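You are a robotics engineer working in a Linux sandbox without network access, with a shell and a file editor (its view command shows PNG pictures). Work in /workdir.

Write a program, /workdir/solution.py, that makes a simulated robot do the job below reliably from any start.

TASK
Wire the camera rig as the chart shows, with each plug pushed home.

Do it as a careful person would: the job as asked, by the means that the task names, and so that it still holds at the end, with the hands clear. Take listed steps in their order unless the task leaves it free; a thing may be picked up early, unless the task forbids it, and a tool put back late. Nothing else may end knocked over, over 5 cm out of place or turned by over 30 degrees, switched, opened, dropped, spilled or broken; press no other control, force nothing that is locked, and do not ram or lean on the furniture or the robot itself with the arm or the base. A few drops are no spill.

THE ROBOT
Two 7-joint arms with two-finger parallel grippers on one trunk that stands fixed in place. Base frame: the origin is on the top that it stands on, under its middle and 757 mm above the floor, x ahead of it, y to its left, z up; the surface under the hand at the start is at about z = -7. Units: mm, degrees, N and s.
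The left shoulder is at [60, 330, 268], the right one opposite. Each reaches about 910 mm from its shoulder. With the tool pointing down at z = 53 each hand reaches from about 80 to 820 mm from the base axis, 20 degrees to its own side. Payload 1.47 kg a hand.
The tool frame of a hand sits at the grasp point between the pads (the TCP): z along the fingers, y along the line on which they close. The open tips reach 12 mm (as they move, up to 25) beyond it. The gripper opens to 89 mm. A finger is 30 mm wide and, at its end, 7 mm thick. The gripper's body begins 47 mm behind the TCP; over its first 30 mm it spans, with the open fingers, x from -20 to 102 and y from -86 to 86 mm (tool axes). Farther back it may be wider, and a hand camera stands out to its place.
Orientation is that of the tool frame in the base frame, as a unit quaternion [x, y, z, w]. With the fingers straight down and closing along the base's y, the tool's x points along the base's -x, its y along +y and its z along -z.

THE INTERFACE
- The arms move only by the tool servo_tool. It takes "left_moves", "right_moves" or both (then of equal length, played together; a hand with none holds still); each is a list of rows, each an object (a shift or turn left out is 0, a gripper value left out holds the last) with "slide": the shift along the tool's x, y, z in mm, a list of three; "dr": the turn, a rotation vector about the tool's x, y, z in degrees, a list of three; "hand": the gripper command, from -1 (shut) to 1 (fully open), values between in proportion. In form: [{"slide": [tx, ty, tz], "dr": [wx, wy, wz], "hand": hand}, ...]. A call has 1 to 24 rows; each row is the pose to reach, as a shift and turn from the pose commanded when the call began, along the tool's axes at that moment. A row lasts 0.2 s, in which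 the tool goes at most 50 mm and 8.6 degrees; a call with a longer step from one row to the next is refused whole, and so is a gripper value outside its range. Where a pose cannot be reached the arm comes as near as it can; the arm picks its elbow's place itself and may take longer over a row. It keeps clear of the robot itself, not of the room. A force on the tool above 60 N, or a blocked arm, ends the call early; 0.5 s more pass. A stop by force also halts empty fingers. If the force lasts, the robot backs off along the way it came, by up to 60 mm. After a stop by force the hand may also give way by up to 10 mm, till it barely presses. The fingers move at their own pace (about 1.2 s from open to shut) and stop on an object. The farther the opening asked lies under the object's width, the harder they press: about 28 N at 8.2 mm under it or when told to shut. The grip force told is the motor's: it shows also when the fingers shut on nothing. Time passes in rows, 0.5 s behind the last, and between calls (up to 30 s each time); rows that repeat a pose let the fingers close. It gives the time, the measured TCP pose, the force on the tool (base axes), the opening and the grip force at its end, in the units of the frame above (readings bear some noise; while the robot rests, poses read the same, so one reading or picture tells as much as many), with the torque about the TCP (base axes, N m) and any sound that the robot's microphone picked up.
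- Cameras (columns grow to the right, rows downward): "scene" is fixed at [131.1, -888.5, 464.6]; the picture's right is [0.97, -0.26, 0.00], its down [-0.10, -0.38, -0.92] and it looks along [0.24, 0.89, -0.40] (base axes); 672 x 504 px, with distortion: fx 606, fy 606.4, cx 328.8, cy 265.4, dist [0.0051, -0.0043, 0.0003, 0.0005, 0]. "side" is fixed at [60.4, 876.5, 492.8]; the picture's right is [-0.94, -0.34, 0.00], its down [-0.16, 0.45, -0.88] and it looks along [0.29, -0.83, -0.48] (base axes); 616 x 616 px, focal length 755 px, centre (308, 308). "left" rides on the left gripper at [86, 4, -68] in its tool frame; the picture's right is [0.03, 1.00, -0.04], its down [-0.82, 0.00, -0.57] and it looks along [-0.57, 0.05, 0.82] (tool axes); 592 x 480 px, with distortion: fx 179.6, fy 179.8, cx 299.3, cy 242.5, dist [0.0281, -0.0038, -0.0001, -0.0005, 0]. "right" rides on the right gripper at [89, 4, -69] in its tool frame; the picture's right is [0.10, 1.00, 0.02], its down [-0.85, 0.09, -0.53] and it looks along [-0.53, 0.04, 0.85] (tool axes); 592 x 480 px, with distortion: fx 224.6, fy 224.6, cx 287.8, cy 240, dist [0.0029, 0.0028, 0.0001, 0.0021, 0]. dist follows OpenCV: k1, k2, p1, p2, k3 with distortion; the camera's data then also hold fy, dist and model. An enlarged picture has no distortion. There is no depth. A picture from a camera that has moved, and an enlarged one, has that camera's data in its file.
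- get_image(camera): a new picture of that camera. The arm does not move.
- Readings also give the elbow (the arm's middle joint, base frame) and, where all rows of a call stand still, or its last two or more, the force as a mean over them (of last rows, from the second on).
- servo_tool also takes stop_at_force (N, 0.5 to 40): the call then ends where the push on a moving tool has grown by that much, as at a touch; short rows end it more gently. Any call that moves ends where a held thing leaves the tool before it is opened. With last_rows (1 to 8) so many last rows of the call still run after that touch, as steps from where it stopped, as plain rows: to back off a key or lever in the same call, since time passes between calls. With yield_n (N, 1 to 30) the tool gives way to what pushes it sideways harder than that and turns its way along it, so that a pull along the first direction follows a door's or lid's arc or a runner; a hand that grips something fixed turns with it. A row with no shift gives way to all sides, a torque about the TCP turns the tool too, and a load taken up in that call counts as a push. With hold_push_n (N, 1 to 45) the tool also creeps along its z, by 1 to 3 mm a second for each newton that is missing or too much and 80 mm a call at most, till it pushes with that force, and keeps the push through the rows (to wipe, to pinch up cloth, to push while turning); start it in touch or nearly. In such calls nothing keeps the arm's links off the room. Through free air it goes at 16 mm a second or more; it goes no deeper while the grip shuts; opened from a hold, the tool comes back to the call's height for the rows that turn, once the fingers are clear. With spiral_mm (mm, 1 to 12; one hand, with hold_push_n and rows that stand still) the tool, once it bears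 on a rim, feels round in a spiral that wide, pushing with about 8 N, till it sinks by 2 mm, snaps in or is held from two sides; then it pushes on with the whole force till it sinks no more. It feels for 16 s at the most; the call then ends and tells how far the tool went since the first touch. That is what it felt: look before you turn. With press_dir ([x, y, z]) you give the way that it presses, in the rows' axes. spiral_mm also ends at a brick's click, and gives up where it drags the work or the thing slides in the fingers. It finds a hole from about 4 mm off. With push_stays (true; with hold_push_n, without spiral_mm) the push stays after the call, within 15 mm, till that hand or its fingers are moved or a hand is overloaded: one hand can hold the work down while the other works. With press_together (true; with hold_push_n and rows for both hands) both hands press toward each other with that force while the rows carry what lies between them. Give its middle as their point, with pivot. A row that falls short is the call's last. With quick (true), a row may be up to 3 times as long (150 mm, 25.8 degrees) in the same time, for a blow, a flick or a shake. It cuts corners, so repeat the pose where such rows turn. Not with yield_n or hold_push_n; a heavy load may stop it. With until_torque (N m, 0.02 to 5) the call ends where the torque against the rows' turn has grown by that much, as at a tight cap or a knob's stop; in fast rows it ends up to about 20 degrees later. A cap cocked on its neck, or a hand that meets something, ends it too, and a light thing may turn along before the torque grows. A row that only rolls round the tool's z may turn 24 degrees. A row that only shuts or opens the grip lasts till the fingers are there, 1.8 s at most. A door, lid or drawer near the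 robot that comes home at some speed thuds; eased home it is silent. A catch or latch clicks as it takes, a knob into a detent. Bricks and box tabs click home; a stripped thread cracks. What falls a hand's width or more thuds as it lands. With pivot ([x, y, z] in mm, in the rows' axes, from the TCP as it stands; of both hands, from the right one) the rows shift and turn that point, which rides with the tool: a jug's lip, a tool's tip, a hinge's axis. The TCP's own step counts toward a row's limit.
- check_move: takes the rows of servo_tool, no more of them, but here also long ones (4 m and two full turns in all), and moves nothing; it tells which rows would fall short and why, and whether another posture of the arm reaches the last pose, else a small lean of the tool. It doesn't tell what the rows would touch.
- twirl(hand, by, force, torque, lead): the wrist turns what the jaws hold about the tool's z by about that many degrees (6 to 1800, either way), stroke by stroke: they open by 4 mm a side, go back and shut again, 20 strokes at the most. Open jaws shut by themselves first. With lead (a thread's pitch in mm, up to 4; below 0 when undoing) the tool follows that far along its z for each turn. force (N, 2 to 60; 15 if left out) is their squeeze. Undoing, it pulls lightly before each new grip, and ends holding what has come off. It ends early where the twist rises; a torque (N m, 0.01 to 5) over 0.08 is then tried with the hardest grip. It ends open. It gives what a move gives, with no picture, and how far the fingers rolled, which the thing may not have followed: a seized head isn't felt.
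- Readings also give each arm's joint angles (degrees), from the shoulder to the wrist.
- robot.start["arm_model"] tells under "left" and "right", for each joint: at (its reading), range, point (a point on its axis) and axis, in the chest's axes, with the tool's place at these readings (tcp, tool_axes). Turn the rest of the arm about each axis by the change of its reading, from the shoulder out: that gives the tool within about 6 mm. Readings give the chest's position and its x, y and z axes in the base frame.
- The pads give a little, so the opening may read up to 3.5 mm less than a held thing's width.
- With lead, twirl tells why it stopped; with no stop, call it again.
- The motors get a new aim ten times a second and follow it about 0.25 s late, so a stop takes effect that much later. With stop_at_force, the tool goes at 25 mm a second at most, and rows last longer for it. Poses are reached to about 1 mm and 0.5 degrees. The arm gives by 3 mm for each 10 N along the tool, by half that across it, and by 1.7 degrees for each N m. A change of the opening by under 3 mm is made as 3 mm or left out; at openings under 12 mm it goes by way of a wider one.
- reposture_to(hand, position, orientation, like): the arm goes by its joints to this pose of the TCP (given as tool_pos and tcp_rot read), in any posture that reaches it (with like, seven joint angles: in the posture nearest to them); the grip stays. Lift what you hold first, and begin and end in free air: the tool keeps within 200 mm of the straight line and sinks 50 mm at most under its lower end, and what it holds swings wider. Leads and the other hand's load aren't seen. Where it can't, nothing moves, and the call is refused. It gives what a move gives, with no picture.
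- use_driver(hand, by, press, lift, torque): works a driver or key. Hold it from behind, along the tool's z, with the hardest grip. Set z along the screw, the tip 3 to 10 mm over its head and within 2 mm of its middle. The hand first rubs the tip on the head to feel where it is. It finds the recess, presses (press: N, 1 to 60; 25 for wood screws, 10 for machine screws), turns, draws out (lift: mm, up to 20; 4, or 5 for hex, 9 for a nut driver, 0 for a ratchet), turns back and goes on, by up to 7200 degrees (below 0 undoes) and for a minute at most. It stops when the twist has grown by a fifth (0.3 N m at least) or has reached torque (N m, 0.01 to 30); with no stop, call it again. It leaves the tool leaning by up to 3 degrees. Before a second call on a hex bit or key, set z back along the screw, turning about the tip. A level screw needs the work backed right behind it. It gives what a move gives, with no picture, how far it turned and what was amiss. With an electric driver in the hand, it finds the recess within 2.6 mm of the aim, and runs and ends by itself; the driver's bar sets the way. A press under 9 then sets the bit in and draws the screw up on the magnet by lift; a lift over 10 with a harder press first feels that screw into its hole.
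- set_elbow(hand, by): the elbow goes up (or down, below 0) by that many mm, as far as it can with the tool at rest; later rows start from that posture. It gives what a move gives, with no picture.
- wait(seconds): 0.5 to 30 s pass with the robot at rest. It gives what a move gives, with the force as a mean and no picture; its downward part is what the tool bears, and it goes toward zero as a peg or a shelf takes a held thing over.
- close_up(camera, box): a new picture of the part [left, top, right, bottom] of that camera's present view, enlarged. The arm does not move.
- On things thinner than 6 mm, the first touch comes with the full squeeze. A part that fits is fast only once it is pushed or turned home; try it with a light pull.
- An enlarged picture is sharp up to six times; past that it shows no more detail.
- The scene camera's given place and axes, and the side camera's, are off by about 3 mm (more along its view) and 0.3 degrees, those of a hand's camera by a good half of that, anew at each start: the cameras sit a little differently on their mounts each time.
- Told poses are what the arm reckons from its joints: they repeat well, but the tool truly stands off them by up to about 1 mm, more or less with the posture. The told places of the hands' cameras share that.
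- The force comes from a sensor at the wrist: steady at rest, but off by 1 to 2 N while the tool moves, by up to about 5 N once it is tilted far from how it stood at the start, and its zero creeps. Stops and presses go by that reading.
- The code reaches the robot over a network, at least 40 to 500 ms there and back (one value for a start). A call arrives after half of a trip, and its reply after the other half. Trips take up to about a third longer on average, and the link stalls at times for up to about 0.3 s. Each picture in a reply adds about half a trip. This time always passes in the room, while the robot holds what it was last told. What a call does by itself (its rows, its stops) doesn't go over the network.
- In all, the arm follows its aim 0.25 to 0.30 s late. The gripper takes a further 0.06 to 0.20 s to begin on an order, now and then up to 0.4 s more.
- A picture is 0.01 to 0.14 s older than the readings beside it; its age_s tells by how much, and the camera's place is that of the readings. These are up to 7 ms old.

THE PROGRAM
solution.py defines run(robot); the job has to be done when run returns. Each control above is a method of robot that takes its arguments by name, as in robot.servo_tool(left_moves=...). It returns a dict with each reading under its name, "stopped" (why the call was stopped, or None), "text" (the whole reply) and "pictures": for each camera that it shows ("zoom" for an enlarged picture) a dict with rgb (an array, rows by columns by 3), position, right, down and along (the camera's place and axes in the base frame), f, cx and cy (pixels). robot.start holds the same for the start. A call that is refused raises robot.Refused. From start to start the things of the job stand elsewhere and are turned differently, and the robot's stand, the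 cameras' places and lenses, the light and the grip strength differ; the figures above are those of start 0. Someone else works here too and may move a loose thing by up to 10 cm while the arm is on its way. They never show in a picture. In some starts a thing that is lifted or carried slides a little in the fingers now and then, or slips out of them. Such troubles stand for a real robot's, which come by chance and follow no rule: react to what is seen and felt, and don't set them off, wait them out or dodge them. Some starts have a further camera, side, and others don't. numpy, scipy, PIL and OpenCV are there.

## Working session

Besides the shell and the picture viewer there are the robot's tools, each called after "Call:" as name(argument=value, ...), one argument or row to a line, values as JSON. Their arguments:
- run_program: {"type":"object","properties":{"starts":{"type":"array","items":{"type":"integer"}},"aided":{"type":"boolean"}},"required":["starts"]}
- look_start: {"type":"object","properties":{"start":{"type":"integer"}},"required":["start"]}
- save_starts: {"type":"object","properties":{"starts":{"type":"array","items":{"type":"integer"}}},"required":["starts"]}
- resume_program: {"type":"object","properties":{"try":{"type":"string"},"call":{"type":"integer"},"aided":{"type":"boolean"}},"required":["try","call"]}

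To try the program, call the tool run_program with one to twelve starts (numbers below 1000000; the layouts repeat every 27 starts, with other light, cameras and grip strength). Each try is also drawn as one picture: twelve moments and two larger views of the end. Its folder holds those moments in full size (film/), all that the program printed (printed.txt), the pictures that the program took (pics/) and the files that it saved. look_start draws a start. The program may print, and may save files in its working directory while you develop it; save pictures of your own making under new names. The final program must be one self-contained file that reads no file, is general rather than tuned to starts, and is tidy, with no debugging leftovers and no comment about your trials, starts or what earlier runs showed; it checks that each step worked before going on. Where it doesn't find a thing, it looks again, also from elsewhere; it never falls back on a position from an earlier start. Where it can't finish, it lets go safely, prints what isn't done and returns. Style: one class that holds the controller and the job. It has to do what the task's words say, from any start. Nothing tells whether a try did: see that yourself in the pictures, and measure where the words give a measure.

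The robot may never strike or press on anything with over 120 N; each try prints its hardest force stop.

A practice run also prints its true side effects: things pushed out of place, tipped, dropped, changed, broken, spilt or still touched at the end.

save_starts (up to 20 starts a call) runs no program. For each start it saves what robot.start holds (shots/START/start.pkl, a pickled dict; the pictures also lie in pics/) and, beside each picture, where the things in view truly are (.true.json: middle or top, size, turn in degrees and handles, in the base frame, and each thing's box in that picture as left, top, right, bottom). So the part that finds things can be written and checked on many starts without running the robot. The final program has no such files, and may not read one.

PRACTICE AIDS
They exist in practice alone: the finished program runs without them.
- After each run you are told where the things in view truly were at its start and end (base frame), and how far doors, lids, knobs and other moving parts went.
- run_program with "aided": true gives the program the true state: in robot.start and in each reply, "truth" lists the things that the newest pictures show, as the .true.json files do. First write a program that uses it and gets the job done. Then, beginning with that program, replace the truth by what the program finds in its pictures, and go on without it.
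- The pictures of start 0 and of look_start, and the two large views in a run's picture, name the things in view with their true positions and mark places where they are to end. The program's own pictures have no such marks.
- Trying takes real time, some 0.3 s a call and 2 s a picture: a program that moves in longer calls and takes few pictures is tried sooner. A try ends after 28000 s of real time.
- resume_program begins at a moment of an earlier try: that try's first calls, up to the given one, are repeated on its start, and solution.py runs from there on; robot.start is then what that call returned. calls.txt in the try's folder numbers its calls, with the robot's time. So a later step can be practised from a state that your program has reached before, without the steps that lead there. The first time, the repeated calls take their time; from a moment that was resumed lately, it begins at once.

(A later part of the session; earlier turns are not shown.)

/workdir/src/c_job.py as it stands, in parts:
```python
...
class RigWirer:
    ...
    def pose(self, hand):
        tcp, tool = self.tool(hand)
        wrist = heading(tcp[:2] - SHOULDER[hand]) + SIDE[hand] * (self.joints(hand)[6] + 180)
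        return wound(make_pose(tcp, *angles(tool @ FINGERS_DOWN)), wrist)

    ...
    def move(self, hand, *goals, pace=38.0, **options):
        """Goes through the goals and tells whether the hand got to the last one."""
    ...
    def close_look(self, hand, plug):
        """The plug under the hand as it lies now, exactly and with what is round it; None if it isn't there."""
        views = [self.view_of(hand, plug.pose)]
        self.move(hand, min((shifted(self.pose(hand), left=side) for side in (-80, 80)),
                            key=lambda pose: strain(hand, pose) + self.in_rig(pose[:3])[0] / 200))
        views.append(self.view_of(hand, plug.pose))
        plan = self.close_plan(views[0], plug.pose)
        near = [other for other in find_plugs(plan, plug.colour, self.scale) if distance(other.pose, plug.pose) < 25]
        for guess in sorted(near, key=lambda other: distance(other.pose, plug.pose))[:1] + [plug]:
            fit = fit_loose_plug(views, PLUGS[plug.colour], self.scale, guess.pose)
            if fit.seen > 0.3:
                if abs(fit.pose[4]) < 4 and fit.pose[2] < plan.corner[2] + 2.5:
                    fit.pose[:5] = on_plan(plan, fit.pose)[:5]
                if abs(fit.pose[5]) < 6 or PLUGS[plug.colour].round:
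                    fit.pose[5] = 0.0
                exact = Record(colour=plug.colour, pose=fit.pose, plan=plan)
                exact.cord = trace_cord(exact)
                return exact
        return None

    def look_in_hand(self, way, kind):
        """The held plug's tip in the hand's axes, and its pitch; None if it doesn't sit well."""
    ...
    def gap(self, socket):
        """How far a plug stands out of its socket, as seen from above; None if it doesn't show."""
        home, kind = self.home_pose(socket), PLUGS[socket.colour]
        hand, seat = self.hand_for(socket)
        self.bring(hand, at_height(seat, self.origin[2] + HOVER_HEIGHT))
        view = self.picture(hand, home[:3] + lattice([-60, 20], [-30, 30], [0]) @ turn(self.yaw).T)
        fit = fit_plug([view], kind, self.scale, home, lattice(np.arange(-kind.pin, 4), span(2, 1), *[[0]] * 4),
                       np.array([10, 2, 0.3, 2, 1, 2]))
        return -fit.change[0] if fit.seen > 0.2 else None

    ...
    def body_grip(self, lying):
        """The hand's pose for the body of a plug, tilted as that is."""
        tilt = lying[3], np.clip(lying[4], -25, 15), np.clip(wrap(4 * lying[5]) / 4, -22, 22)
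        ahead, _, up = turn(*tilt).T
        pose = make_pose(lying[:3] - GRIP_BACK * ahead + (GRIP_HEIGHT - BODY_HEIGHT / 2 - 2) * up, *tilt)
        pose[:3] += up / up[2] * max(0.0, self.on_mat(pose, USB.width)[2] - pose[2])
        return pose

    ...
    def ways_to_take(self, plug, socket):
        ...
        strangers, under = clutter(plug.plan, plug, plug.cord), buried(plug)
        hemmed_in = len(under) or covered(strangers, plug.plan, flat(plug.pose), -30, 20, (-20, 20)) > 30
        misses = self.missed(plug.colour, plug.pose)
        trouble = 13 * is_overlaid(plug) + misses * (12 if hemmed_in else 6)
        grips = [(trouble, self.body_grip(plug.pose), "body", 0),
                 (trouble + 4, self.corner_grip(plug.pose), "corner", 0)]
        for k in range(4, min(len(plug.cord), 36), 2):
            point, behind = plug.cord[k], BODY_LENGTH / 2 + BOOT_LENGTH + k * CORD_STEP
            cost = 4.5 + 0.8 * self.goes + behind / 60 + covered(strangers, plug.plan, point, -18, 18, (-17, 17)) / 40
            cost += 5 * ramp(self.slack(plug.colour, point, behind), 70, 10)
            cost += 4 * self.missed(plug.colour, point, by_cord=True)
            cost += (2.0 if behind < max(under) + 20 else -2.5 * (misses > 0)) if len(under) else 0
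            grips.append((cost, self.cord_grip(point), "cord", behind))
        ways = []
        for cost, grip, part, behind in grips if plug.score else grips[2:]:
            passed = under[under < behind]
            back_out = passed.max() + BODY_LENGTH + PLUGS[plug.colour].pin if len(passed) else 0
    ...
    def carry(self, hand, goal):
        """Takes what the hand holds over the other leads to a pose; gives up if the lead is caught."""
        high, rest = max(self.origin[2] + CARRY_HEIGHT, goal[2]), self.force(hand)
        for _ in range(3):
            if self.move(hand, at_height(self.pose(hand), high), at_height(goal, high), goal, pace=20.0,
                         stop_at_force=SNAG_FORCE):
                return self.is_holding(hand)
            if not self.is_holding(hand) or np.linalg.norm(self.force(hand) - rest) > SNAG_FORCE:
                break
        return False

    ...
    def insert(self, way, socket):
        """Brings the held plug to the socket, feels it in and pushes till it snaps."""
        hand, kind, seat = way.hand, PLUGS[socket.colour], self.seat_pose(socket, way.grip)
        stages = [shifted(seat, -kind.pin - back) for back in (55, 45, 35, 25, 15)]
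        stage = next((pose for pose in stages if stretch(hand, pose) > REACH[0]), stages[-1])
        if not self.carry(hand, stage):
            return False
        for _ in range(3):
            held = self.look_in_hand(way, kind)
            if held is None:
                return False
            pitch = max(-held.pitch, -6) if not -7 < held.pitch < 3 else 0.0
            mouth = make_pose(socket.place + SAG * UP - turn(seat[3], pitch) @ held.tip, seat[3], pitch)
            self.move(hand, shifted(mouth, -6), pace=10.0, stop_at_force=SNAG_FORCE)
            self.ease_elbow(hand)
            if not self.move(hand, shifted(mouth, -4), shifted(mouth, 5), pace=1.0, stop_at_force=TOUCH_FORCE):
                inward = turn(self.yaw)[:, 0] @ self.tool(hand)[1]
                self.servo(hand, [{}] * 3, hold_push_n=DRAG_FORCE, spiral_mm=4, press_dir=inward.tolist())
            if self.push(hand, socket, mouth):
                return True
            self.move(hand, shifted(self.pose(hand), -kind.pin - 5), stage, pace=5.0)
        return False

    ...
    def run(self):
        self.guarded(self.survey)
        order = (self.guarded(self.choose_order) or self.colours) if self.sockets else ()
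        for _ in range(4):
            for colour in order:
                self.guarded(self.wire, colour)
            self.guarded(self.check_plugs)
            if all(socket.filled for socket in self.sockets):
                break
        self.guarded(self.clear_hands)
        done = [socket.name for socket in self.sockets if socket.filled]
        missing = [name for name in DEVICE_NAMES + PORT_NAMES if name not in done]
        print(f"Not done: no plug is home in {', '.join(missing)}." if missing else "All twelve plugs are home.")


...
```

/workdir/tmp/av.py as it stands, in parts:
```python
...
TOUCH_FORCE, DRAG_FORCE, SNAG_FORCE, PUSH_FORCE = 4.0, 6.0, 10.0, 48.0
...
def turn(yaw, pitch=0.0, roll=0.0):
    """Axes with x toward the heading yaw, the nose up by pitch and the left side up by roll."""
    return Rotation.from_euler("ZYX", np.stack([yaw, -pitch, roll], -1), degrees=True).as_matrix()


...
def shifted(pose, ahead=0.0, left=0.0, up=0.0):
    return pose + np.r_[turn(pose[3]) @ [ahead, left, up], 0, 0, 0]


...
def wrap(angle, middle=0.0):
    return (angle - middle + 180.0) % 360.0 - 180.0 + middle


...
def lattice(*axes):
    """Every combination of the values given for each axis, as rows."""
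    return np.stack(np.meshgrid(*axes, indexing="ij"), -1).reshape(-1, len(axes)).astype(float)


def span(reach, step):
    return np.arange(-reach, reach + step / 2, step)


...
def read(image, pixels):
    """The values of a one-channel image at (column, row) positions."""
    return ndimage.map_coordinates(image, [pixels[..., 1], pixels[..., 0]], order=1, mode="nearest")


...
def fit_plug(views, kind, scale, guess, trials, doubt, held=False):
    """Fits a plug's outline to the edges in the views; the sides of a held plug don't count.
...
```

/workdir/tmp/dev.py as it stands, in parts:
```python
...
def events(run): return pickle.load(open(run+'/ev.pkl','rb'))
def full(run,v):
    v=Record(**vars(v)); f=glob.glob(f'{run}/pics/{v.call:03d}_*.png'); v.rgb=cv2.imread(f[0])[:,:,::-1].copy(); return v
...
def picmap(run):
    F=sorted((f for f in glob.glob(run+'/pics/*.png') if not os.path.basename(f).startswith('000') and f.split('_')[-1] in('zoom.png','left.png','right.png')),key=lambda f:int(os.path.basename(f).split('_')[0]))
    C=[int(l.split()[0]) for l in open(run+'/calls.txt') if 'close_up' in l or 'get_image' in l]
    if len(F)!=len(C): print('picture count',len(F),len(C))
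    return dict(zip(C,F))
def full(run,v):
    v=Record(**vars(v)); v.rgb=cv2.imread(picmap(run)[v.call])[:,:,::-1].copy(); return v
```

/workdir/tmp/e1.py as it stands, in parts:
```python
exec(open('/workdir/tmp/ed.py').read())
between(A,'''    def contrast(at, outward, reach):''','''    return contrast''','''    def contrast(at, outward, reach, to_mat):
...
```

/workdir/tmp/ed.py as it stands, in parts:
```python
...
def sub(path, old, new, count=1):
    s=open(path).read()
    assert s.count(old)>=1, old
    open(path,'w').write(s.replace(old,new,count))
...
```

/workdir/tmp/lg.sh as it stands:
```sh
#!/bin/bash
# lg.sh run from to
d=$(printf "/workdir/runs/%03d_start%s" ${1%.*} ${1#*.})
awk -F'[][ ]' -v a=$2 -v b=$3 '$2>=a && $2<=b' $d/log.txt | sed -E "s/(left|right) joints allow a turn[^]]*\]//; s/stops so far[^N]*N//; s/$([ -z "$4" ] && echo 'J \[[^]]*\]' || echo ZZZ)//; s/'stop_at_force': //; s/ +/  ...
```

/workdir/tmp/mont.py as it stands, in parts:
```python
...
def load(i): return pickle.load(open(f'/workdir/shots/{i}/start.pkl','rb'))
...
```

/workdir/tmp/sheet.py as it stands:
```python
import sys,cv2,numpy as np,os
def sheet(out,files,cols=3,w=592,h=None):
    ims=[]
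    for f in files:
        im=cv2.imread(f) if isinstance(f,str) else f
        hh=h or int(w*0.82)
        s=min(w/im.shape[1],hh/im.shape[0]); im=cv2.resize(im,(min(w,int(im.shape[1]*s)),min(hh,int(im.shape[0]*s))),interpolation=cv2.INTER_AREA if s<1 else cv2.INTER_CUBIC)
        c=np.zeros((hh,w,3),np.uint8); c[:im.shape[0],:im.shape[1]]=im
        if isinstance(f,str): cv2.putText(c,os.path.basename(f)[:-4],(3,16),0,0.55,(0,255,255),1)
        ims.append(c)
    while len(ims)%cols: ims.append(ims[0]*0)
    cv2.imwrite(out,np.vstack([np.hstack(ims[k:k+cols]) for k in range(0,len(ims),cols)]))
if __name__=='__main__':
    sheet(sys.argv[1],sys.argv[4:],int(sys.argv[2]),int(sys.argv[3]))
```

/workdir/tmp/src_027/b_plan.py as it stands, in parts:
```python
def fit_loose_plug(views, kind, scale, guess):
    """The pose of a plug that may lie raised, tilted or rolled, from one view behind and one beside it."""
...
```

```bash
cd /workdir && cat src/z_debug.py; cat tmp/dev.py; cat tmp/t43.py; cat tmp/t44.py; diff -r tmp/src_027 src; sed -n 285,300p src/c_job.py
```

```text
# ===== development layer =====
import pickle as _pk, time as _time, traceback as _tb
np.set_printoptions(precision=1, suppress=True, linewidth=250)
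_D = dict(call=0, ev=[], t=0.0, truth=None, job=None, log=None)

def _log(*a):
    if _D['log'] is None: _D['log'] = open('log.txt', 'w')
    print(f"[{_D['call']} {_D['t']:.0f}]", *a, file=_D['log'], flush=True)

def _fmt(x):
    if isinstance(x, Record):
        return '{' + ' '.join(f'{k}={_fmt(v)}' for k, v in vars(x).items() if k not in ('plan', 'seen_from', 'cord', 'axes', 'rgb', 'shares', 'points', 'view')) + '}'
    if isinstance(x, (list, tuple)): return '[' + ', '.join(_fmt(v) for v in x) + ']'
    if isinstance(x, (float, np.floating)): return f'{x:.2f}'
    return ' '.join(str(x).split())

class _Spy:
    def __init__(s, robot): s._r = robot; s.start = robot.start; s.Refused = robot.Refused
    def __getattr__(s, name):
        def call(**kw):
            _D['call'] += 1
            try: r = getattr(s._r, name)(**kw)
            except Exception as e:
                _log('REFUSED', name, e); raise
            if r.get('time') is not None: _D['t'] = r['time']
            for p in r.get('pictures', {}).values(): p['call'] = _D['call']
            if r.get('pictures'): _D['truth'] = r.get('truth')
            if name == 'check_move' and 'short' in r['text']: _log('   check', r['text'][:300].replace('\n', ' '))
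            if name in ('servo_tool', 'reposture_to', 'wait', 'set_elbow'):
                h = kw.get('hand') or ('left' if 'left_moves' in kw else 'right')
                extra = [l[:110] for l in r['text'].split('\n') if not l.startswith(('left_', 'right_', 'chest', 'time', 'stops so far')) and 'joints allow' not in l]
                _log('   .', h[0], len(kw.get(h + '_moves', [])), {k: v for k, v in kw.items() if k in ('stop_at_force', 'hold_push_n', 'spiral_mm', 'by')} or '',
                     r[h + '_tool_pos'], 'F', r[h + '_ft_force'], 'w', r[h + '_gripper_width'], r[h + '_gripper_force'], 'J', [round(a) for a in r[h + '_joint angles']], *extra)
            return r
        return call

def _lite(v): return Record(**{k: x for k, x in vars(v).items() if k != 'rgb'})
_make_view, _make_plan, _fit_plug, _landings = make_view, make_plan, fit_plug, landings
def make_view(p, *a):
    v = _make_view(p, *a); v.call = p.get('call', 0); return v
def _rig():
    j = _D['job']; return Record(origin=j.origin, yaw=j.yaw, scale=j.scale, sockets=[Record(**vars(s)) for s in j.sockets])
def make_plan(views, *a):
    _D['ev'].append(dict(tag='plan', call=_D['call'], views=[_lite(v) for v in views], args=a[:-1], rig=_rig(), truth=_D['truth'], where=_D['where'][-1])); return _make_plan(views, *a)
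def _true(pose, kind, scale, guess):
    T = [t for t in _D['truth'] or [] if 'plug' in t['name']]; off = scale * (kind.pin - 10.3) / 2
    c = pose[:3] + turn(*pose[3:])[:, 0] * off
    T = [t for t in T if np.linalg.norm(t['centre'] - c) < 11]
    if T:
        t = min(T, key=lambda t: np.linalg.norm(t['centre'] - c)); dy = wrap(t.get('yaw', 0) + 90 - guess[3])
        return np.r_[(t['centre'] - guess[:3]) @ turn(*guess[3:]) - [off, 0, 0], dy, t.get('tilt', 90) - 90 - guess[4]]
def _record(views, kind, scale, guess, f, held=False):
    tr = _true(f.pose, kind, scale, guess)
    _log('  fit', _D['where'][-1], np.r_[(f.pose - guess)[:3] @ turn(*guess[3:]), wrap((f.pose - guess)[3:])], f'{f.seen:.2f}', 'true', tr)
    _D['ev'].append(dict(tag='fit', call=_D['call'], views=[_lite(v) for v in views], kind=kind, scale=scale, guess=guess, fit=Record(pose=f.pose.copy(), seen=f.seen), true=tr, where=_D['where'][-1], colour=_D.get('colour')))
def fit_plug(views, kind, scale, guess, trials, doubt, held=False):
    f = _fit_plug(views, kind, scale, guess, trials, doubt, held)
    if _D['where'][-1] != 'close_look': _record(views, kind, scale, guess, f)
    return f
_fit_loose_plug = fit_loose_plug
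def fit_loose_plug(views, kind, scale, guess):
    f = _fit_loose_plug(views, kind, scale, guess); _record(views, kind, scale, guess, f); return f
def landings(plan, plug, cord, grip, width, slide):
    w = _landings(plan, plug, cord, grip, width, slide)
    _log('  landing', round(float(covered(clutter(plan, plug, cord), plan, flat(grip), -17, 17, (-w[0][1] / 2 - 8, w[0][1] / 2 + 8)))), (w[0][0] - grip)[:3] @ turn(grip[3]), round(w[0][1] - width, 1))
    _D['ev'].append(dict(tag='landing', call=_D['call'], way=(0, *w[0]), grip=grip)); return w
_D['where'] = ['']
def _wrap(name, show_args, show_result):
    fn = getattr(RigWirer, name, None)
    if fn is None: return
    def method(self, *a, **k):
        if name == 'wire': _D['colour'] = a[0]
        if show_args: _log('>', name, _fmt(a))
        _D['where'].append(name); r = fn(self, *a, **k); _D['where'].pop()
        if show_result: _log('<', name, _fmt(r))
        if name == 'plug_in': _pk.dump(_D['ev'], open('ev.pkl', 'wb'))
        return r
    setattr(RigWirer, name, method)
for _n in ('overview',): _wrap(_n, 0, 0)
for _n in ('wire', 'plug_in', 'lay_down', 'press_home'): _wrap(_n, 1, 0)
for _n in ('search', 'close_look', 'look_in_hand', 'gap', 'fetch', 'grip', 'carry', 'insert', 'choose_order', 'free_place', 'read_chart', 'push', 'hidden_plugs', 'check_plugs'): _wrap(_n, 0, 1)

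_guarded = RigWirer.guarded
def _g(self, step, *a):
    if step == self.clear_hands: return _guarded(self, step, *a)
    def traced(*a):
        try: return step(*a)
        except Exception: _log('EXC', _tb.format_exc()); raise
    return _guarded(self, traced, *a)
RigWirer.guarded = _g

def run(robot):
    t = _time.time(); c = _time.process_time(); job = _D['job'] = RigWirer(_Spy(robot))
    try: job.run()
    except Exception: print(_tb.format_exc()[-700:]); _log(_tb.format_exc())
    _log('END', _fmt(_rig()), job.mounts, 'real', round(_time.time() - t), 'cpu', round(_time.process_time() - c))
    _pk.dump(_D['ev'], open('ev.pkl', 'wb'))
import sys,time,glob,os,pickle,json; sys.path.insert(0,'/workdir/tmp'); sys.path.insert(0,'/workdir/src')
import numpy as np, cv2
from sheet import sheet
np.set_printoptions(precision=2,suppress=True,linewidth=200)
for f in sorted(glob.glob('/workdir/src/[a-c]_*.py')): exec(compile(open(f).read(),f,'exec'))
BGR={'red':(0,0,255),'blue':(255,80,0),'black':(200,0,200),'green':(0,220,0),'white':(255,255,255),'yellow':(0,230,255)}
def old(e):
    v=e['view']; return Record(rgb=v['rgb'],position=v['pos'],axes=v['axes'],focal=np.diag(v['K'])[:2],centre=v['K'][:2,2],dist=v['dist'],tcp=e['pose'][0],tool=e['pose'][1])
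def olddata(run): return pickle.load(open(run+'/data.pkl','rb'))
def up(im): return np.ascontiguousarray(im.transpose(1,0,2)[::-1,::-1])
def drawplan(plan,plugs=(),labels=False):
    im=np.clip(plan.rgb[:,:,::-1]*(110/plan.rgb.mean()),0,255).astype(np.uint8).copy()
    if labels:
        im=np.clip(sum(plan.shares[c][...,None]*np.array(BGR[c]) for c in BGR)+40*plan.seen[...,None],0,255).astype(np.uint8).copy()
    for p in plugs:
        k=PLUGS[p.colour]; w=k.width/2
        o=np.array([[16+k.pin,0],[16,0],[16,w],[-16,w],[-16,-w],[16,-w],[16,0]])
        q=cells(plan,placed(flat(p.pose)[None],o))[0]
        cv2.polylines(im,[(q*16).astype(np.int32)],False,(255,255,0),1,cv2.LINE_AA,4)
    return im
def drawplan(plan,plugs=(),views=None):
    if views is None:
        im=np.clip(sum(plan.shares[c][...,None]*np.array(BGR[c]) for c in BGR)+30,0,255).astype(np.uint8).copy()
    else:
        im=np.zeros(plan.points.shape,np.uint8)
        for v in views:
            c,s=rectify(v,plan.points)
            if s.any(): im[s]=np.clip(c[s][:,::-1]*(110/c[s].mean()),0,255)
    for p in plugs:
        k=PLUGS[p.colour]; w=k.width/2
        o=np.array([[16+k.pin,0],[16,0],[16,w],[-16,w],[-16,-w],[16,-w],[16,0]])
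        q=cells(plan,placed(flat(p.pose)[None],o))[0]
        cv2.polylines(im,[(q*16).astype(np.int32)],False,(255,255,0),1,cv2.LINE_AA,4)
    return im
def drawfit(v,kind,scale,f,text='',crop=None):
    im=np.clip(v.rgb[:,:,::-1]*min(2.2,90/v.rgb.mean()),0,255).astype(np.uint8).copy()
    P,N=plug_outline(v,kind,scale,f.pose[:3],turn(*f.pose[3:])); Q=project(v,f.pose[:3]+P@turn(*f.pose[3:]).T)
    for q in Q: cv2.circle(im,tuple(int(a) for a in (q*16)),12,(0,255,255),-1,cv2.LINE_AA,4)
    if crop:
        c=Q.mean(0); r=int(np.abs(Q-c).max()*crop); im=cv2.resize(cv2.getRectSubPix(im,(2*r,2*r),(float(c[0]),float(c[1]))),(400,400))
    for k,t in enumerate(text.split('\n')): cv2.putText(im,t,(3,28+30*k),0,0.95,(255,255,255),2)
    return im
def rundir(k):
    a,b=k.split('.'); return f'/workdir/runs/{int(a):03d}_start{b}'
def events(run): return pickle.load(open(run+'/ev.pkl','rb'))
def full(run,v):
    v=Record(**vars(v)); f=glob.glob(f'{run}/pics/{v.call:03d}_*.png'); v.rgb=cv2.imread(f[0])[:,:,::-1].copy(); return v
def jobof(rig):
    j=RigWirer.__new__(RigWirer); j.__dict__.update(vars(rig)); j.phantoms=[]; j.misses=[]; j.goes=0; return j
def replan(run,e):
    V=[full(run,v) for v in e['views']]; return make_plan(V,*e['args'],jobof(e['rig']).is_mat),V
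import functools
@functools.lru_cache(None)
def picmap(run):
    F=sorted((f for f in glob.glob(run+'/pics/*.png') if not os.path.basename(f).startswith('000') and f.split('_')[-1] in('zoom.png','left.png','right.png')),key=lambda f:int(os.path.basename(f).split('_')[0]))
    C=[int(l.split()[0]) for l in open(run+'/calls.txt') if 'close_up' in l or 'get_image' in l]
    if len(F)!=len(C): print('picture count',len(F),len(C))
    return dict(zip(C,F))
def full(run,v):
    v=Record(**vars(v)); v.rgb=cv2.imread(picmap(run)[v.call])[:,:,::-1].copy(); return v
exec(open('/workdir/tmp/dev.py').read())
from multiprocessing import Pool
def job(run):
    out=[]
    try: E=events(run)
    except: return out
    for e in E:
        if e['tag']=='fit' and e['where']=='look_in_hand' and e['views'][0].call in picmap(run):
            v=full(run,e['views'][0]); kind=e['kind']
            trials = lattice(span(14, 1), [0], span(4, 2), [0], span(33, 3), [0])
            trials[:, 2] += GRIP_BACK * np.sin(np.radians(trials[:, 4]))
            f=fit_plug([v], kind, e['scale'], e['guess'], trials, np.array([4, 0.5, 1.0, 1, 8, 2]), held=True)
            tip=lambda p:(p[:3]+turn(*p[3:])[:,0]*(16+kind.pin)-e['guess'][:3])@turn(*e['guess'][3:])-[16+kind.pin,0,0]
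            out.append(dict(run=run,call=e['call'],colour=e['colour'],old=e['fit'],new=f,a=tip(e['fit'].pose),b=tip(f.pose),e=e))
    return out
if __name__=='__main__':
    runs=sorted(sum((glob.glob('/workdir/runs/'+g) for g in ('017*','019*','024*','025*','027*')),[]))
    R=sum(Pool(2).map(job,runs),[]); pickle.dump(R,open('/workdir/tmp/held.pkl','wb'))
    for c in PLUGS:
        S=[r for r in R if r['colour']==c]; a=np.array([r['a'] for r in S]); b=np.array([r['b'] for r in S])
        print(c,len(S),'old',np.median(a,0),np.percentile(abs(a-np.median(a,0)),80,axis=0),'new',np.median(b,0),np.percentile(abs(b-np.median(b,0)),80,axis=0),(np.abs(a-b).max(1)>1.5).sum(), np.percentile([r['new'].seen for r in S],[2,50]))
exec(open('/workdir/tmp/dev.py').read())
R=pickle.load(open('/workdir/tmp/held.pkl','rb'))
S=[r for r in R if np.abs(r['a']-r['b']).max()>1.5]
seen=set(); T=[]
for r in S:
    k=(r['run'],r['colour'])
    if k not in seen: seen.add(k); T.append(r)
print(len(T)); ims=[]
for r in T[int(sys.argv[1])::int(sys.argv[2])][:21]:
    e=r['e']; v=full(r['run'],e['views'][0]); im=np.clip(v.rgb[:,:,::-1]*min(2.2,90/v.rgb.mean()),0,255).astype(np.uint8).copy()
    for f,col in ((r['old'],(255,0,255)),(r['new'],(0,255,255))):
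        P,N=plug_outline(v,e['kind'],e['scale'],f.pose[:3],turn(*f.pose[3:])); P=P[P[:,1]>1] if col[0] else P[P[:,1]<-1]; Q=project(v,f.pose[:3]+P@turn(*f.pose[3:]).T)
        for q in Q: cv2.circle(im,tuple(int(a) for a in (q*16)),14,col,-1,cv2.LINE_AA,4)
    c=project(v,e['guess'][:3]); s=v.focal[0]/((e['guess'][:3]-v.position)@v.axes[2])
    im=cv2.resize(cv2.getRectSubPix(im,(int(32*s),int(50*s)),(float(c[0]),float(c[1]))),(192,300))[::-1,::-1].copy()
    cv2.putText(im,f"{r['run'][15:17]}.{r['run'][23:]}:{r['call']}",(2,12),0,0.45,(0,255,255),1)
    for k,(t,f) in enumerate(((r['a'],r['old']),(r['b'],r['new']))): cv2.putText(im,f"{t[0]:.1f} {t[2]:.1f} p{f.pose[4]-e['guess'][4]:.0f}",(2,278+16*k),0,0.5,(255,255,255),1)
    ims.append(im)
sheet('/workdir/tmp/a.png',ims,7,192,300)
diff -r tmp/src_027/a_vision.py src/a_vision.py
473c473,474
<     for corners, pixels in hulls[:3]:
---
>     body, boot, pin, cord = hulls
>     for (corners, pixels), covers in ((body, [boot, cord]), (boot, [body, cord]), (pin, [body])):
480c481
<             if all(cv2.pointPolygonTest(other, outside, False) < 0 for _, other in hulls):
---
>             if all(cv2.pointPolygonTest(other, outside, False) < 0 for _, other in covers):
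487c488
<     """A function that tells how strong the edges from a thing to the mat are, at pixels of a view."""
---
>     """A function that tells how strong a thing's edges are at pixels of a view, to the mat or to anything."""
495c496
<     def contrast(at, outward, reach):
---
>     def contrast(at, outward, reach, to_mat):
497c498,499
<         return np.sqrt(step) * ramp(read(solid, at - 0.8 * outward) - read(solid, at + 0.8 * outward), 0.1, 0.45)
---
>         inside, outside = read(solid, at - 0.8 * outward), read(solid, at + 0.8 * outward)
>         return np.sqrt(step) * ramp(inside - outside * to_mat, 0.1, 0.45)
518c520
<         return points[keep], normals[keep]
---
>         return points[keep], normals[keep], np.abs(points[keep, 0] / scale - BODY_LENGTH / 2) > 1.1
531,532c533,534
<         points, normals = outline(view, trials.mean(0))
<         rough += ramp(contrast(pixels(view, points[::2], trials), normals[::2], 0.7), 0.1, 0.4).mean(1)
---
>         points, normals, to_mat = (part[::2] for part in outline(view, trials.mean(0)))
>         rough += ramp(contrast(pixels(view, points, trials), normals, 0.7, to_mat), 0.1, 0.4).mean(1)
537c539
<             points, normals = outline(view, change)
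---
>             points, normals, to_mat = outline(view, change)
539c541
<             profiles = ndimage.gaussian_filter1d(contrast(lines, normals[:, None], 0.3), 2, axis=1)
---
>             profiles = ndimage.gaussian_filter1d(contrast(lines, normals[:, None], 0.3, to_mat[:, None]), 2, axis=1)
diff -r tmp/src_027/c_job.py src/c_job.py
326c326
<         fit = fit_plug([view], kind, self.scale, guess, trials, np.array([4, 0.5, 1.6, 1, 8, 2]), held=True)
---
>         fit = fit_plug([view], kind, self.scale, guess, trials, np.array([4, 0.5, 1.0, 1, 8, 2]), held=True)
                    return plugs
            if len(plugs) == len(sockets) and plugs[-1].score > 0.8:
                return plugs
        ends = [end for plan in plans if not plugs for end in self.hidden_plugs(plan, colour)]
        return plugs or sorted(ends, key=lambda end: -self.in_rig(end.pose[:3])[0] - CORD_STEP * len(end.cord))[:1]

    def view_of(self, hand, pose):
        return self.picture(hand, pose[:3] + lattice([-85, 60], [-50, 50], [0]) @ turn(pose[3]).T)

    def close_plan(self, view, pose):
        level = at_height(pose, self.origin[2] + BODY_HEIGHT / 2)
        return make_plan([view], level[:3], pose[3], (-100, 75), (-80, 80), 0.5, self.is_mat)

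    def close_look(self, hand, plug):
        """The plug under the hand as it lies now, exactly and with what is round it; None if it isn't there."""
        views = [self.view_of(hand, plug.pose)]
```

```bash
cd /workdir && cat > tmp/t46.py <<'E'
exec(open('/workdir/tmp/dev.py').read())
from multiprocessing import Pool
def job(run):
    out=[]
    try: E=events(run)
    except: return out
    for e in E:
        if e['tag']!='fit' or any(v.call not in picmap(run) for v in e['views']): continue
        kind=e['kind']
        if e['where']=='gap':
            V=[full(run,v) for v in e['views']]
            f=fit_plug(V, kind, e['scale'], e['guess'], lattice(np.arange(-kind.pin, 4), span(2, 1), *[[0]] * 4), np.array([10, 2, 0.3, 2, 1, 2]))
        elif e['where']=='close_look':
            V=[full(run,v) for v in e['views']]
            f=fit_loose_plug(V,kind,e['scale'],e['guess'])
        else: continue
        out.append(dict(run=run,call=e['call'],where=e['where'],colour=e['colour'],old=e['fit'],new=f,e=e))
    return out
if __name__=='__main__':
    runs=sorted(sum((glob.glob('/workdir/runs/'+g) for g in ('024*','025*','027*')),[]))
    R=sum(Pool(2).map(job,runs),[]); pickle.dump(R,open('/workdir/tmp/fits.pkl','wb'))
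    for w in ('gap','close_look'):
        S=[r for r in R if r['where']==w]
        d=np.array([np.r_[(r['new'].pose-r['old'].pose)[:3]@turn(r['old'].pose[3]),wrap((r['new'].pose-r['old'].pose)[3:])] for r in S])
        print(w,len(S),'median',np.median(d,0),'p90',np.percentile(abs(d),90,axis=0),'p99',np.percentile(abs(d),99,axis=0))
        print(' seen old',np.percentile([r['old'].seen for r in S],[1,5,25,50]),'new',np.percentile([r['new'].seen for r in S],[1,5,25,50]))
E
time python tmp/t46.py
```

```text
gap 547 median [ 0.06 -0.    0.04 -0.01  0.24 -0.02] p90 [0.32 0.03 0.12 0.08 0.88 0.19] p99 [3.38 0.08 0.15 0.3  1.1  1.32]
 seen old [0.13 0.43 0.58 0.67] new [0.16 0.51 0.64 0.73]
close_look 523 median [ 0.05 -0.    0.05 -0.    0.14 -0.03] p90 [0.21 0.06 0.25 0.29 1.27 2.09] p99 [ 0.62  0.18  0.71  0.79  3.67 36.29]
 seen old [0.45 0.61 0.74 0.82] new [0.49 0.63 0.75 0.83]
real	1m48.166s
user	2m56.662s
sys	0m8.011s
```

```bash
cd /workdir && cat > tmp/t47.py <<'E'
exec(open('/workdir/tmp/dev.py').read())
R=pickle.load(open('/workdir/tmp/fits.pkl','rb'))
for r in R:
    e=r['e']; g=e['guess']
    a,b=[np.r_[(f.pose-g)[:3]@turn(g[3]),wrap((f.pose-g)[3:])] for f in (r['old'],r['new'])]
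    if r['where']=='gap' and (abs(a[0]-b[0])>1.2 or r['new'].seen<0.35 or abs(b[0])>2.5) or r['where']=='close_look' and (abs(a-b)[5]>15 and not e['kind'].round or abs(a-b)[:3].max()>1.5 or r['new'].seen<0.45):
        print(r['run'][14:],r['call'],r['where'][:3],r['colour'],a.round(1),round(r['old'].seen,2),'|',b.round(1),round(r['new'].seen,2))
R=pickle.load(open('/workdir/tmp/held.pkl','rb'))
for r in R:
    if r['run'].endswith('027_start102') and r['colour']=='white': print(r['call'],r['a'],r['b'],(r['new'].pose-r['e']['guess'])[4].round(1),round(r['new'].seen,2))
E
python tmp/t47.py
```

```text
024_start59 700 gap yellow [ 2.6  0.4  0.  -0.2  0.2  0.1] 0.4 | [ 0.4  0.4  0.  -0.5  0.2  0.3] 0.49
024_start68 250 gap black [ 0.  0. -0.  0.  0. -0.] 0.0 | [-1.8 -0.  -0.   0.1 -0.  -0. ] 0.09
024_start68 254 gap black [-8.3  0.9 -0.   0.1 -0.   0. ] 0.1 | [-2.1  0.9  0.  -0.2 -0.   0.3] 0.1
025_start87 171 gap red [-9.1  1.8 -0.   0.5  0.   0.1] 0.11 | [-4.7 -0.2 -0.   0.1 -0.   0. ] 0.11
025_start87 606 clo blue [ 3.1  6.9  2.6 -0.9 -1.3 64.2] 0.27 | [ 3.1  6.9  2.6 -0.9 -1.3 64.2] 0.26
025_start98 211 gap green [ 5.1 -0.6 -0.  -0.5 -0.   0.2] 0.13 | [-1.1 -0.5 -0.  -2.6  0.   0.2] 0.19
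025_start98 349 gap red [-7.4  2.  -0.  -1.6 -0.1  0. ] 0.13 | [-1.   2.1  0.  -0.1  0.  -0. ] 0.14
027_start103 326 clo blue [-10.6  -4.   -1.4  -4.9   3.2  -3.5] 0.43 | [-2.  -4.8 -1.6 -7.8 -2.7 -3. ] 0.7
027_start104 229 clo black [  2.5   2.    1.   -4.6   1.6 -49.2] 0.27 | [  1.6   2.2   1.8  -4.2   2.6 -28.6] 0.19
027_start113 236 gap white [-7.1  0.3 -0.   0.6 -0.  -0.3] 0.1 | [-0.4  1.1 -0.  -0.2 -0.  -0.2] 0.1
027_start113 1158 clo black [  1.9   0.4   1.9   0.5   3.4 -23.5] 0.27 | [  2.1   0.4   2.    0.6   3.9 -23.6] 0.3
027_start113 1158 clo black [ -0.2   1.7   1.9   1.5   3.4 -23.5] 0.27 | [ -0.1   1.7   2.    1.6   3.9 -23.6] 0.3
027_start113 1332 clo white [ -6.7  -2.    4.4  -1.1   0.  -90. ] 0.82 | [-6.4 -2.2  4.1 -1.2 -0.1 88.7] 0.91
027_start86 532 gap yellow [-2.5  2.4 -0.  -5.1  0.3  1.2] 0.74 | [-2.5  2.4  0.  -5.1  0.4  1.1] 0.82
027_start95 304 gap black [-9.3 -0.6 -0.  -0.1 -0.  -0.1] 0.11 | [-2.1  2.2 -0.  -0.1 -0.  -0.2] 0.11
100 [-0.16  0.23 10.  ] [1.1  0.45 1.25] 3.1 0.69
119 [ 0.44  0.17 11.67] [ 2.05  0.31 -0.36] -0.7 0.71
137 [0.42 0.14 8.83] [ 0.76  0.42 -0.81] -1.1 0.71
186 [-0.13  0.45 -0.47] [-1.81  0.42  0.89] -5.0 0.85
213 [-0.23  0.23 10.2 ] [ 0.74  0.3  -0.64] -0.8 0.71
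231 [-0.74  0.27 13.26] [ 1.91  0.42 -0.29] -0.4 0.73
249 [0.57 0.29 9.82] [ 1.44  0.47 -0.64] -0.5 0.72
281 [0.73 0.1  7.36] [ 0.75  0.35 -0.65] -0.6 0.72
313 [0.16 0.1  9.83] [ 1.06  0.29 -0.1 ] 0.1 0.73
572 [ 0.75  0.28 16.3 ] [ 1.74  0.09 -0.03] -0.1 0.65
686 [-0.79  0.21 12.04] [1.13 0.32 0.01] 0.3 0.69
744 [-0.32  0.14 12.47] [1.74 0.32 0.13] 0.2 0.7
843 [-0.16  0.36 12.2 ] [ 1.84  0.54 -0.05] 0.3 0.69
901 [ 0.01  0.18 12.02] [ 1.8   0.34 -0.16] -0.3 0.71
```

```bash
cd /workdir && cat > tmp/t48.py <<'E'
exec(open('/workdir/tmp/dev.py').read())
runs=sorted(sum((glob.glob('/workdir/runs/'+g) for g in ('01[5-9]*','02*')),[]))
n=0
for run in runs:
    try: E=events(run)
    except: continue
    s=[]
    for e in E:
        if e['tag']=='fit' and e['where']=='close_look' and not e['kind'].round and e['fit'].seen>0.3:
            n+=1; p=e['fit'].pose
            if abs(p[5])>20: s.append(f"{e['colour'][:2]}{e['call']}:{p[5]:.0f}")
    if s: print(run[14:],*s)
print(n)
E
python tmp/t48.py
```

```text
017_start32 wh304:38 wh886:-24 wh937:-23 wh993:-25
024_start68 wh583:50 wh619:43 wh683:44 wh722:37
027_start113 wh1332:-90 wh1352:91 wh1389:69 wh1409:59 wh1426:62 wh1447:58 wh1611:63 wh1637:62 wh1653:60 wh1669:63 wh1685:60 wh1701:65 wh1718:52
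027_start140 wh153:-25
547
```

```bash
cd /workdir && tmp/lg.sh 24.68 575 760 | grep -v free_place | grep -v 'search\|plug_in' | cut -c1-170 | awk '!/   \. / || /w (1[0-9]|2[0-2])\./' | head -90
```

```text
[575 1414] . r 1 [374.1 -220.1 21.0] F [0.2 0.5 0.3] w 38.1 0.1 
[576 1423] . r 18 {np.float64(6.0)} [381.0 -220.6 219.8] F [0.1 0.4 0.3] w 38.1 0.1 
[577 1425] . r 5 [361.0 -151.3 370.7] F [0.0 0.5 0.3] w 38.1 0.1 
[580 1429] . r 7 [368.8 -215.2 138.4] F [-0.2 0.1 0.1] w 38.1 0.0 
[582 1431] . r 3 [314.2 -272.5 138.8] F [0.1 0.3 0.3] w 38.1 0.1 
[583 1431] fit close_look [-5.9 -0.1 6.3 -0.1 -5.9 50.3] 0.80 true None
[583 1431] < close_look {colour=white pose=[ 374.8 -219.3 2.4 -43.4 -5.9 50.3]}
[583 1431] landing 17 [0. 0. 0.] 9.0
[585 1434] . r 1 [314.1 -272.3 138.4] F [0.0 0.3 0.1] w 26.7 0.1 
[586 1437] . r 8 [374.1 -195.4 43.6] F [-0.1 0.5 0.4] w 26.7 0.1 
[587 1440] . r 10 {4.0} [367.9 -202.7 22.2] F [0.0 0.5 0.4] w 26.7 0.1 
[588 1441] . r 2 {10.0} [374.5 -209.7 22.2] F [0.0 0.5 0.3] w 26.7 0.0 
[589 1443] . r 1 [374.5 -209.5 22.1] F [0.0 0.6 0.3] w 15.1 24.3 
[590 1444] . r 1 [374.5 -209.6 22.1] F [0.0 0.5 0.3] w 25.9 0.0 
[591 1453] . r 17 {np.float64(6.0)} [381.0 -204.9 219.5] F [0.0 0.5 0.3] w 25.9 0.0 
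[591 1453] < grip False
[591 1453] < fetch None
[592 1455] . r 6 [360.3 -151.1 369.8] F [0.1 0.4 0.3] w 25.9 0.0 
[595 1460] . r 7 [332.9 -134.0 139.7] F [-0.3 0.3 0.3] w 25.9 0.1 
[596 1460] landing 2 [0. 0. 0.] 9.0
[598 1462] . r 1 [333.1 -134.2 140.1] F [-0.1 0.2 0.3] w 17.3 0.2 
[599 1464] . r 5 [333.6 -134.1 36.7] F [0.1 0.2 0.3] w 17.3 0.0 
[600 1467] . r 9 {4.0} [333.9 -133.5 15.5] F [-0.1 0.1 0.7] w 17.3 0.0 stopped in row 9 FORCE
[601 1469] . r 1 [333.9 -133.6 15.5] F [0.0 0.3 0.4] w 2.7 23.7 
[601 1469] < grip True
[601 1469] < fetch {hand=right grip=[ 333.7 -133.9 14.8 40.2 0. 0. ] part=cord direct=False roll=0.00 back_out=162.30 behind=186.30 drag=True cost=9.59 slide=0.00}
[602 1476] . r 17 {6.0} [221.6 -9.1 24.7] F [0.3 0.3 0.0] w 2.7 24.4 
[603 1478] . r 1 [221.3 -9.3 24.5] F [0.1 0.4 0.0] w 20.0 0.0 
[604 1487] . r 17 {np.float64(6.0)} [222.4 -9.4 220.1] F [-0.4 0.3 0.1] w 20.0 0.1 
[605 1489] . r 9 [361.1 -151.5 369.6] F [0.2 0.7 0.4] w 20.0 0.2 
[606 1491] . r 2 [360.8 -151.4 369.2] F [0.1 0.6 0.3] w 20.0 0.1 
[607 1493] . r 0 [360.8 -151.2 368.9] F [-0.1 0.4 0.2] w 20.0 0.1 
[608 1494] . r 1 [360.9 -151.4 370.2] F [0.1 0.4 0.2] w 20.0 0.0 
[611 1499] . r 12 [280.9 -590.8 280.4] F [-0.1 0.5 0.1] w 20.0 0.0 
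[612 1504] . l 13 [405.4 146.7 369.4] F [0.0 0.2 0.0] w 28.4 0.2 
[615 1510] . l 13 [281.2 588.9 281.2] F [0.2 0.1 0.3] w 28.4 0.1 
[616 1514] . r 15 [352.3 -55.2 139.7] F [-0.1 0.5 0.2] w 20.0 0.0 
[618 1517] . r 3 [334.1 22.7 139.6] F [0.0 0.2 0.0] w 20.0 0.0 
[619 1517] fit close_look [-4.7 -0.4 4. 1.1 1. 43. ] 0.79 true None
[619 1517] < close_look {colour=white pose=[362. -50.8 0.1 15.2 1. 43. ]}
[619 1517] landing 120 [0. 0. 0.] 9.0
[621 1520] . r 1 [334.3 22.9 139.6] F [0.0 0.3 0.0] w 30.8 0.2 
[622 1523] . r 8 [357.0 -69.5 41.6] F [-0.3 0.0 -0.1] w 30.8 0.1 
[623 1526] . r 10 {4.0} [356.5 -62.8 24.9] F [0.7 -0.1 1.8] w 31.3 0.2 stopped in row 10 FORCE
[624 1527] . r 1 [356.4 -62.9 25.0] F [-0.1 0.3 1.1] w 18.9 23.9 
[624 1527] < grip True
[624 1527] < fetch {hand=right grip=[355.2 -61.2 20.3 15.2 1. 22. ] part=body direct=True roll=0.00 back_out=0 behind=0 drag=False cost=0.42 slide=0.00 middle=[ 8.2 0. -2
[625 1538] . r 13 {10.0} [383.1 -201.1 42.6] F [-0.2 0.3 0.1] w 18.9 24.4 
[625 1538] < carry True
[626 1538] fit look_in_hand [-2. 0.1 0.4 0. -4.2 2.3] 0.82 true None
[626 1538] < look_in_hand {tip=[ 31.4 0.1 -28.5] pitch=-4.15}
[627 1541] . r 6 {10.0} [435.7 -210.0 52.1] F [0.2 0.8 0.3] w 18.9 23.4 
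[628 1544] . r 11 {4.0} [442.1 -211.4 51.0] F [-1.4 0.5 0.1] w 18.9 23.7 stopped in row 11 FORCE
[629 1556] . r 3 {'hold_push_n': 6.0 'spiral_mm': 4} [441.1 -212.3 61.2] F [-4.9 3.0 -0.1] w 18.9 23.7 went: [-1.2 -0.7 10.3]
[629 1556] < push False
[630 1560] . r 13 [387.2 -203.8 43.2] F [0.1 0.3 0.1] w 18.9 23.6 
[631 1560] fit look_in_hand [-2.4 0.4 0.1 -0.1 -4.1 1.8] 0.75 true None
[631 1560] < look_in_hand {tip=[ 31. 0.4 -28.8] pitch=-4.08}
[632 1563] . r 5 {10.0} [434.4 -210.4 52.2] F [-0.3 0.3 0.0] w 18.9 23.8 
[633 1566] . r 13 {4.0} [440.2 -210.6 52.2] F [-0.3 1.0 -2.3] w 18.9 23.6 stopped in row 9 FORCE
[634 1584] . r 3 {'hold_push_n': 6.0 'spiral_mm': 4} [443.8 -211.3 52.1] F [-7.4 10.6 2.6] w 18.9 24.0 went: [1.1 0.0 1.0]
[635 1585] . r 1 [442.8 -211.6 51.2] F [-15.1 9.3 6.2] w 18.9 24.3 
[636 1586] . r 1 [442.7 -211.8 51.2] F [-18.5 10.3 4.9] w 18.9 24.0 
[637 1587] . r 1 [442.8 -211.8 51.2] F [-24.2 9.8 6.7] w 18.9 23.6 
[638 1588] . r 1 [442.9 -211.9 51.3] F [-28.3 11.7 6.6] w 18.9 23.8 
[639 1590] . r 1 [442.7 -211.8 51.1] F [-33.6 12.5 6.8] w 18.9 24.1 
[640 1591] . r 1 [442.8 -211.8 51.1] F [-37.4 13.0 5.2] w 18.9 23.6 
[641 1592] . r 1 [442.8 -212.0 51.2] F [-37.0 14.9 4.2] w 18.9 23.9 
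[642 1593] . r 1 [442.6 -211.9 50.9] F [-40.9 14.8 9.9] w 18.9 23.5 
[643 1594] . r 1 [442.8 -212.0 51.1] F [-37.1 17.4 3.4] w 18.9 23.9 
[644 1595] . r 1 [442.7 -211.8 50.9] F [-39.9 16.6 8.4] w 18.9 23.9 
[645 1596] . r 1 [442.9 -211.8 51.1] F [-38.0 17.0 6.5] w 18.9 24.2 
[646 1597] . r 1 [442.9 -211.9 51.1] F [-38.8 17.0 6.7] w 18.9 24.0 
[647 1599] . r 1 [442.7 -211.6 51.1] F [-3.1 0.0 1.0] w 18.9 23.8 stopped in row 1 the arm was blocked; the commanded pose is now the measured one
[648 1600] . r 1 [443.0 -211.7 51.1] F [-9.3 0.9 6.1] w 18.9 23.5 
[649 1601] . r 1 [442.9 -211.9 51.1] F [-13.8 3.0 6.3] w 18.9 23.7 
[650 1602] . r 1 [443.0 -212.0 51.2] F [-17.9 6.6 3.6] w 18.9 24.0 
[651 1603] . r 1 [443.0 -211.9 51.1] F [-23.4 8.5 6.5] w 18.9 24.4 
[652 1605] . r 1 [443.0 -211.7 51.1] F [-27.4 10.1 5.5] w 18.9 23.9 
[653 1606] . r 1 [442.8 -211.9 51.0] F [-32.6 10.8 6.1] w 18.9 23.7 
[654 1607] . r 1 [443.0 -211.9 51.1] F [-35.5 12.2 4.4] w 18.9 23.9 
[655 1608] . r 1 [443.2 -211.8 51.2] F [-39.5 12.5 9.3] w 18.9 24.4 
[656 1609] . r 1 [442.9 -211.6 50.8] F [-38.0 14.6 5.4] w 18.9 24.0 
[657 1610] . r 1 [443.0 -211.8 51.0] F [-38.5 14.4 7.4] w 18.4 24.0 
[658 1611] . r 1 [442.9 -211.9 50.8] F [-36.7 16.8 3.0] w 18.4 23.7 
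[659 1612] . r 1 [443.0 -211.9 50.9] F [-39.9 16.4 9.8] w 18.9 23.8 
[660 1614] . r 1 [443.1 -211.7 51.0] F [-38.1 16.1 6.5] w 18.9 23.3 
[661 1615] . r 1 [443.0 -211.5 51.1] F [-1.6 0.8 -1.9] w 18.9 24.1 stopped in row 1 the arm was blocked; the commanded pose is now the measured one
[662 1616] . r 1 [443.2 -211.7 51.0] F [-9.6 1.7 6.3] w 18.9 23.7 
[663 1618] . r 1 [443.2 -211.7 51.0] F [-13.4 3.7 5.9] w 18.4 23.5 
```

```bash
cd /workdir && cat tmp/ed.py && cat > tmp/e50.py <<'E'
exec(open('/workdir/tmp/ed.py').read())
sub(C,"if fit.seen > 0.2 else None","if fit.seen > 0.28 else None")
sub(C,"if fit.seen > 0.3:","if fit.seen > 0.34:")
sub(C,"(-17, 17)) / 40","(-17, 17)) / 20")
sub(C,"for _ in range(4):\n            for colour in order","for _ in range(6):\n            for colour in order")
sub(C,"""        \"\"\"The hand's pose for the body of a plug, tilted as that is.\"\"\"
        tilt = lying[3], np.clip(lying[4], -25, 15), np.clip(wrap(4 * lying[5]) / 4, -22, 22)
""","""        \"\"\"The hand's pose for the body of a plug, tilted as that is; one on its side is taken by its faces.\"\"\"
        roll = lying[5] if abs(lying[5]) < 65 else lying[5] - 90 * np.sign(lying[5])
        tilt = lying[3], np.clip(lying[4], -25, 15), np.clip(roll, -45, 45)
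""")
sub(C,"""        for _ in range(3):
            held = self.look_in_hand(way, kind)
            if held is None:
                return False
""","""        for aside, up in ((0, 0), (15, -10), (-15, 8)):
            self.move(hand, shifted(stage, 0, aside, up), pace=5.0, stop_at_force=SNAG_FORCE)
            held = self.look_in_hand(way, kind)
            if held is None:
                continue
""")
sub(C,"self.move(hand, shifted(self.pose(hand), -kind.pin - 5), stage, pace=5.0)","self.move(hand, shifted(self.pose(hand), -kind.pin - 5), stage, pace=5.0)")
E
python tmp/e50.py; grep -n "def insert" -A26 src/c_job.py; cat tmp/res.py; cat build.sh
```

```text
A,B,C,Z='/workdir/src/a_vision.py','/workdir/src/b_plan.py','/workdir/src/c_job.py','/workdir/src/z_debug.py'
def sub(path, old, new, count=1):
    s=open(path).read()
    assert s.count(old)>=1, old
    open(path,'w').write(s.replace(old,new,count))
def between(path, a, b, new):
    s=open(path).read(); i=s.index(a); j=s.index(b,i) if b else len(s)
    open(path,'w').write(s[:i]+new+s[j:])
614:    def insert(self, way, socket):
615-        """Brings the held plug to the socket, feels it in and pushes till it snaps."""
616-        hand, kind, seat = way.hand, PLUGS[socket.colour], self.seat_pose(socket, way.grip)
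617-        stages = [shifted(seat, -kind.pin - back) for back in (55, 45, 35, 25, 15)]
618-        stage = next((pose for pose in stages if stretch(hand, pose) > REACH[0]), stages[-1])
619-        if not self.carry(hand, stage):
620-            return False
621-        for aside, up in ((0, 0), (15, -10), (-15, 8)):
622-            self.move(hand, shifted(stage, 0, aside, up), pace=5.0, stop_at_force=SNAG_FORCE)
623-            held = self.look_in_hand(way, kind)
624-            if held is None:
625-                continue
626-            pitch = max(-held.pitch, -6) if not -7 < held.pitch < 3 else 0.0
627-            mouth = make_pose(socket.place + SAG * UP - turn(seat[3], pitch) @ held.tip, seat[3], pitch)
628-            self.move(hand, shifted(mouth, -6), pace=10.0, stop_at_force=SNAG_FORCE)
629-            self.ease_elbow(hand)
630-            if not self.move(hand, shifted(mouth, -4), shifted(mouth, 5), pace=1.0, stop_at_force=TOUCH_FORCE):
631-                inward = turn(self.yaw)[:, 0] @ self.tool(hand)[1]
632-                self.servo(hand, [{}] * 3, hold_push_n=DRAG_FORCE, spiral_mm=4, press_dir=inward.tolist())
633-            if self.push(hand, socket, mouth):
634-                return True
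635-            self.move(hand, shifted(self.pose(hand), -kind.pin - 5), stage, pace=5.0)
636-        return False
637-
638-    def plug_in(self, plug, socket):
639-        """One go at bringing a loose plug home, or else to a place from which that can be done."""
640-        self.snapped = False

def _resume(robot):
    robot.start["pictures"] = {h: robot.get_image(camera=h)["pictures"][h] for h in HANDS}
    job = _D['job'] = RigWirer(_Spy(robot)); return job
#!/bin/sh
cd /workdir
if [ "$1" = final ]; then cat src/a_*.py src/b_*.py src/c_*.py > solution.py; else cat src/a_*.py src/b_*.py src/c_*.py src/z_debug.py > solution.py; fi
python tmp/lint.py solution.py; wc -l solution.py
```

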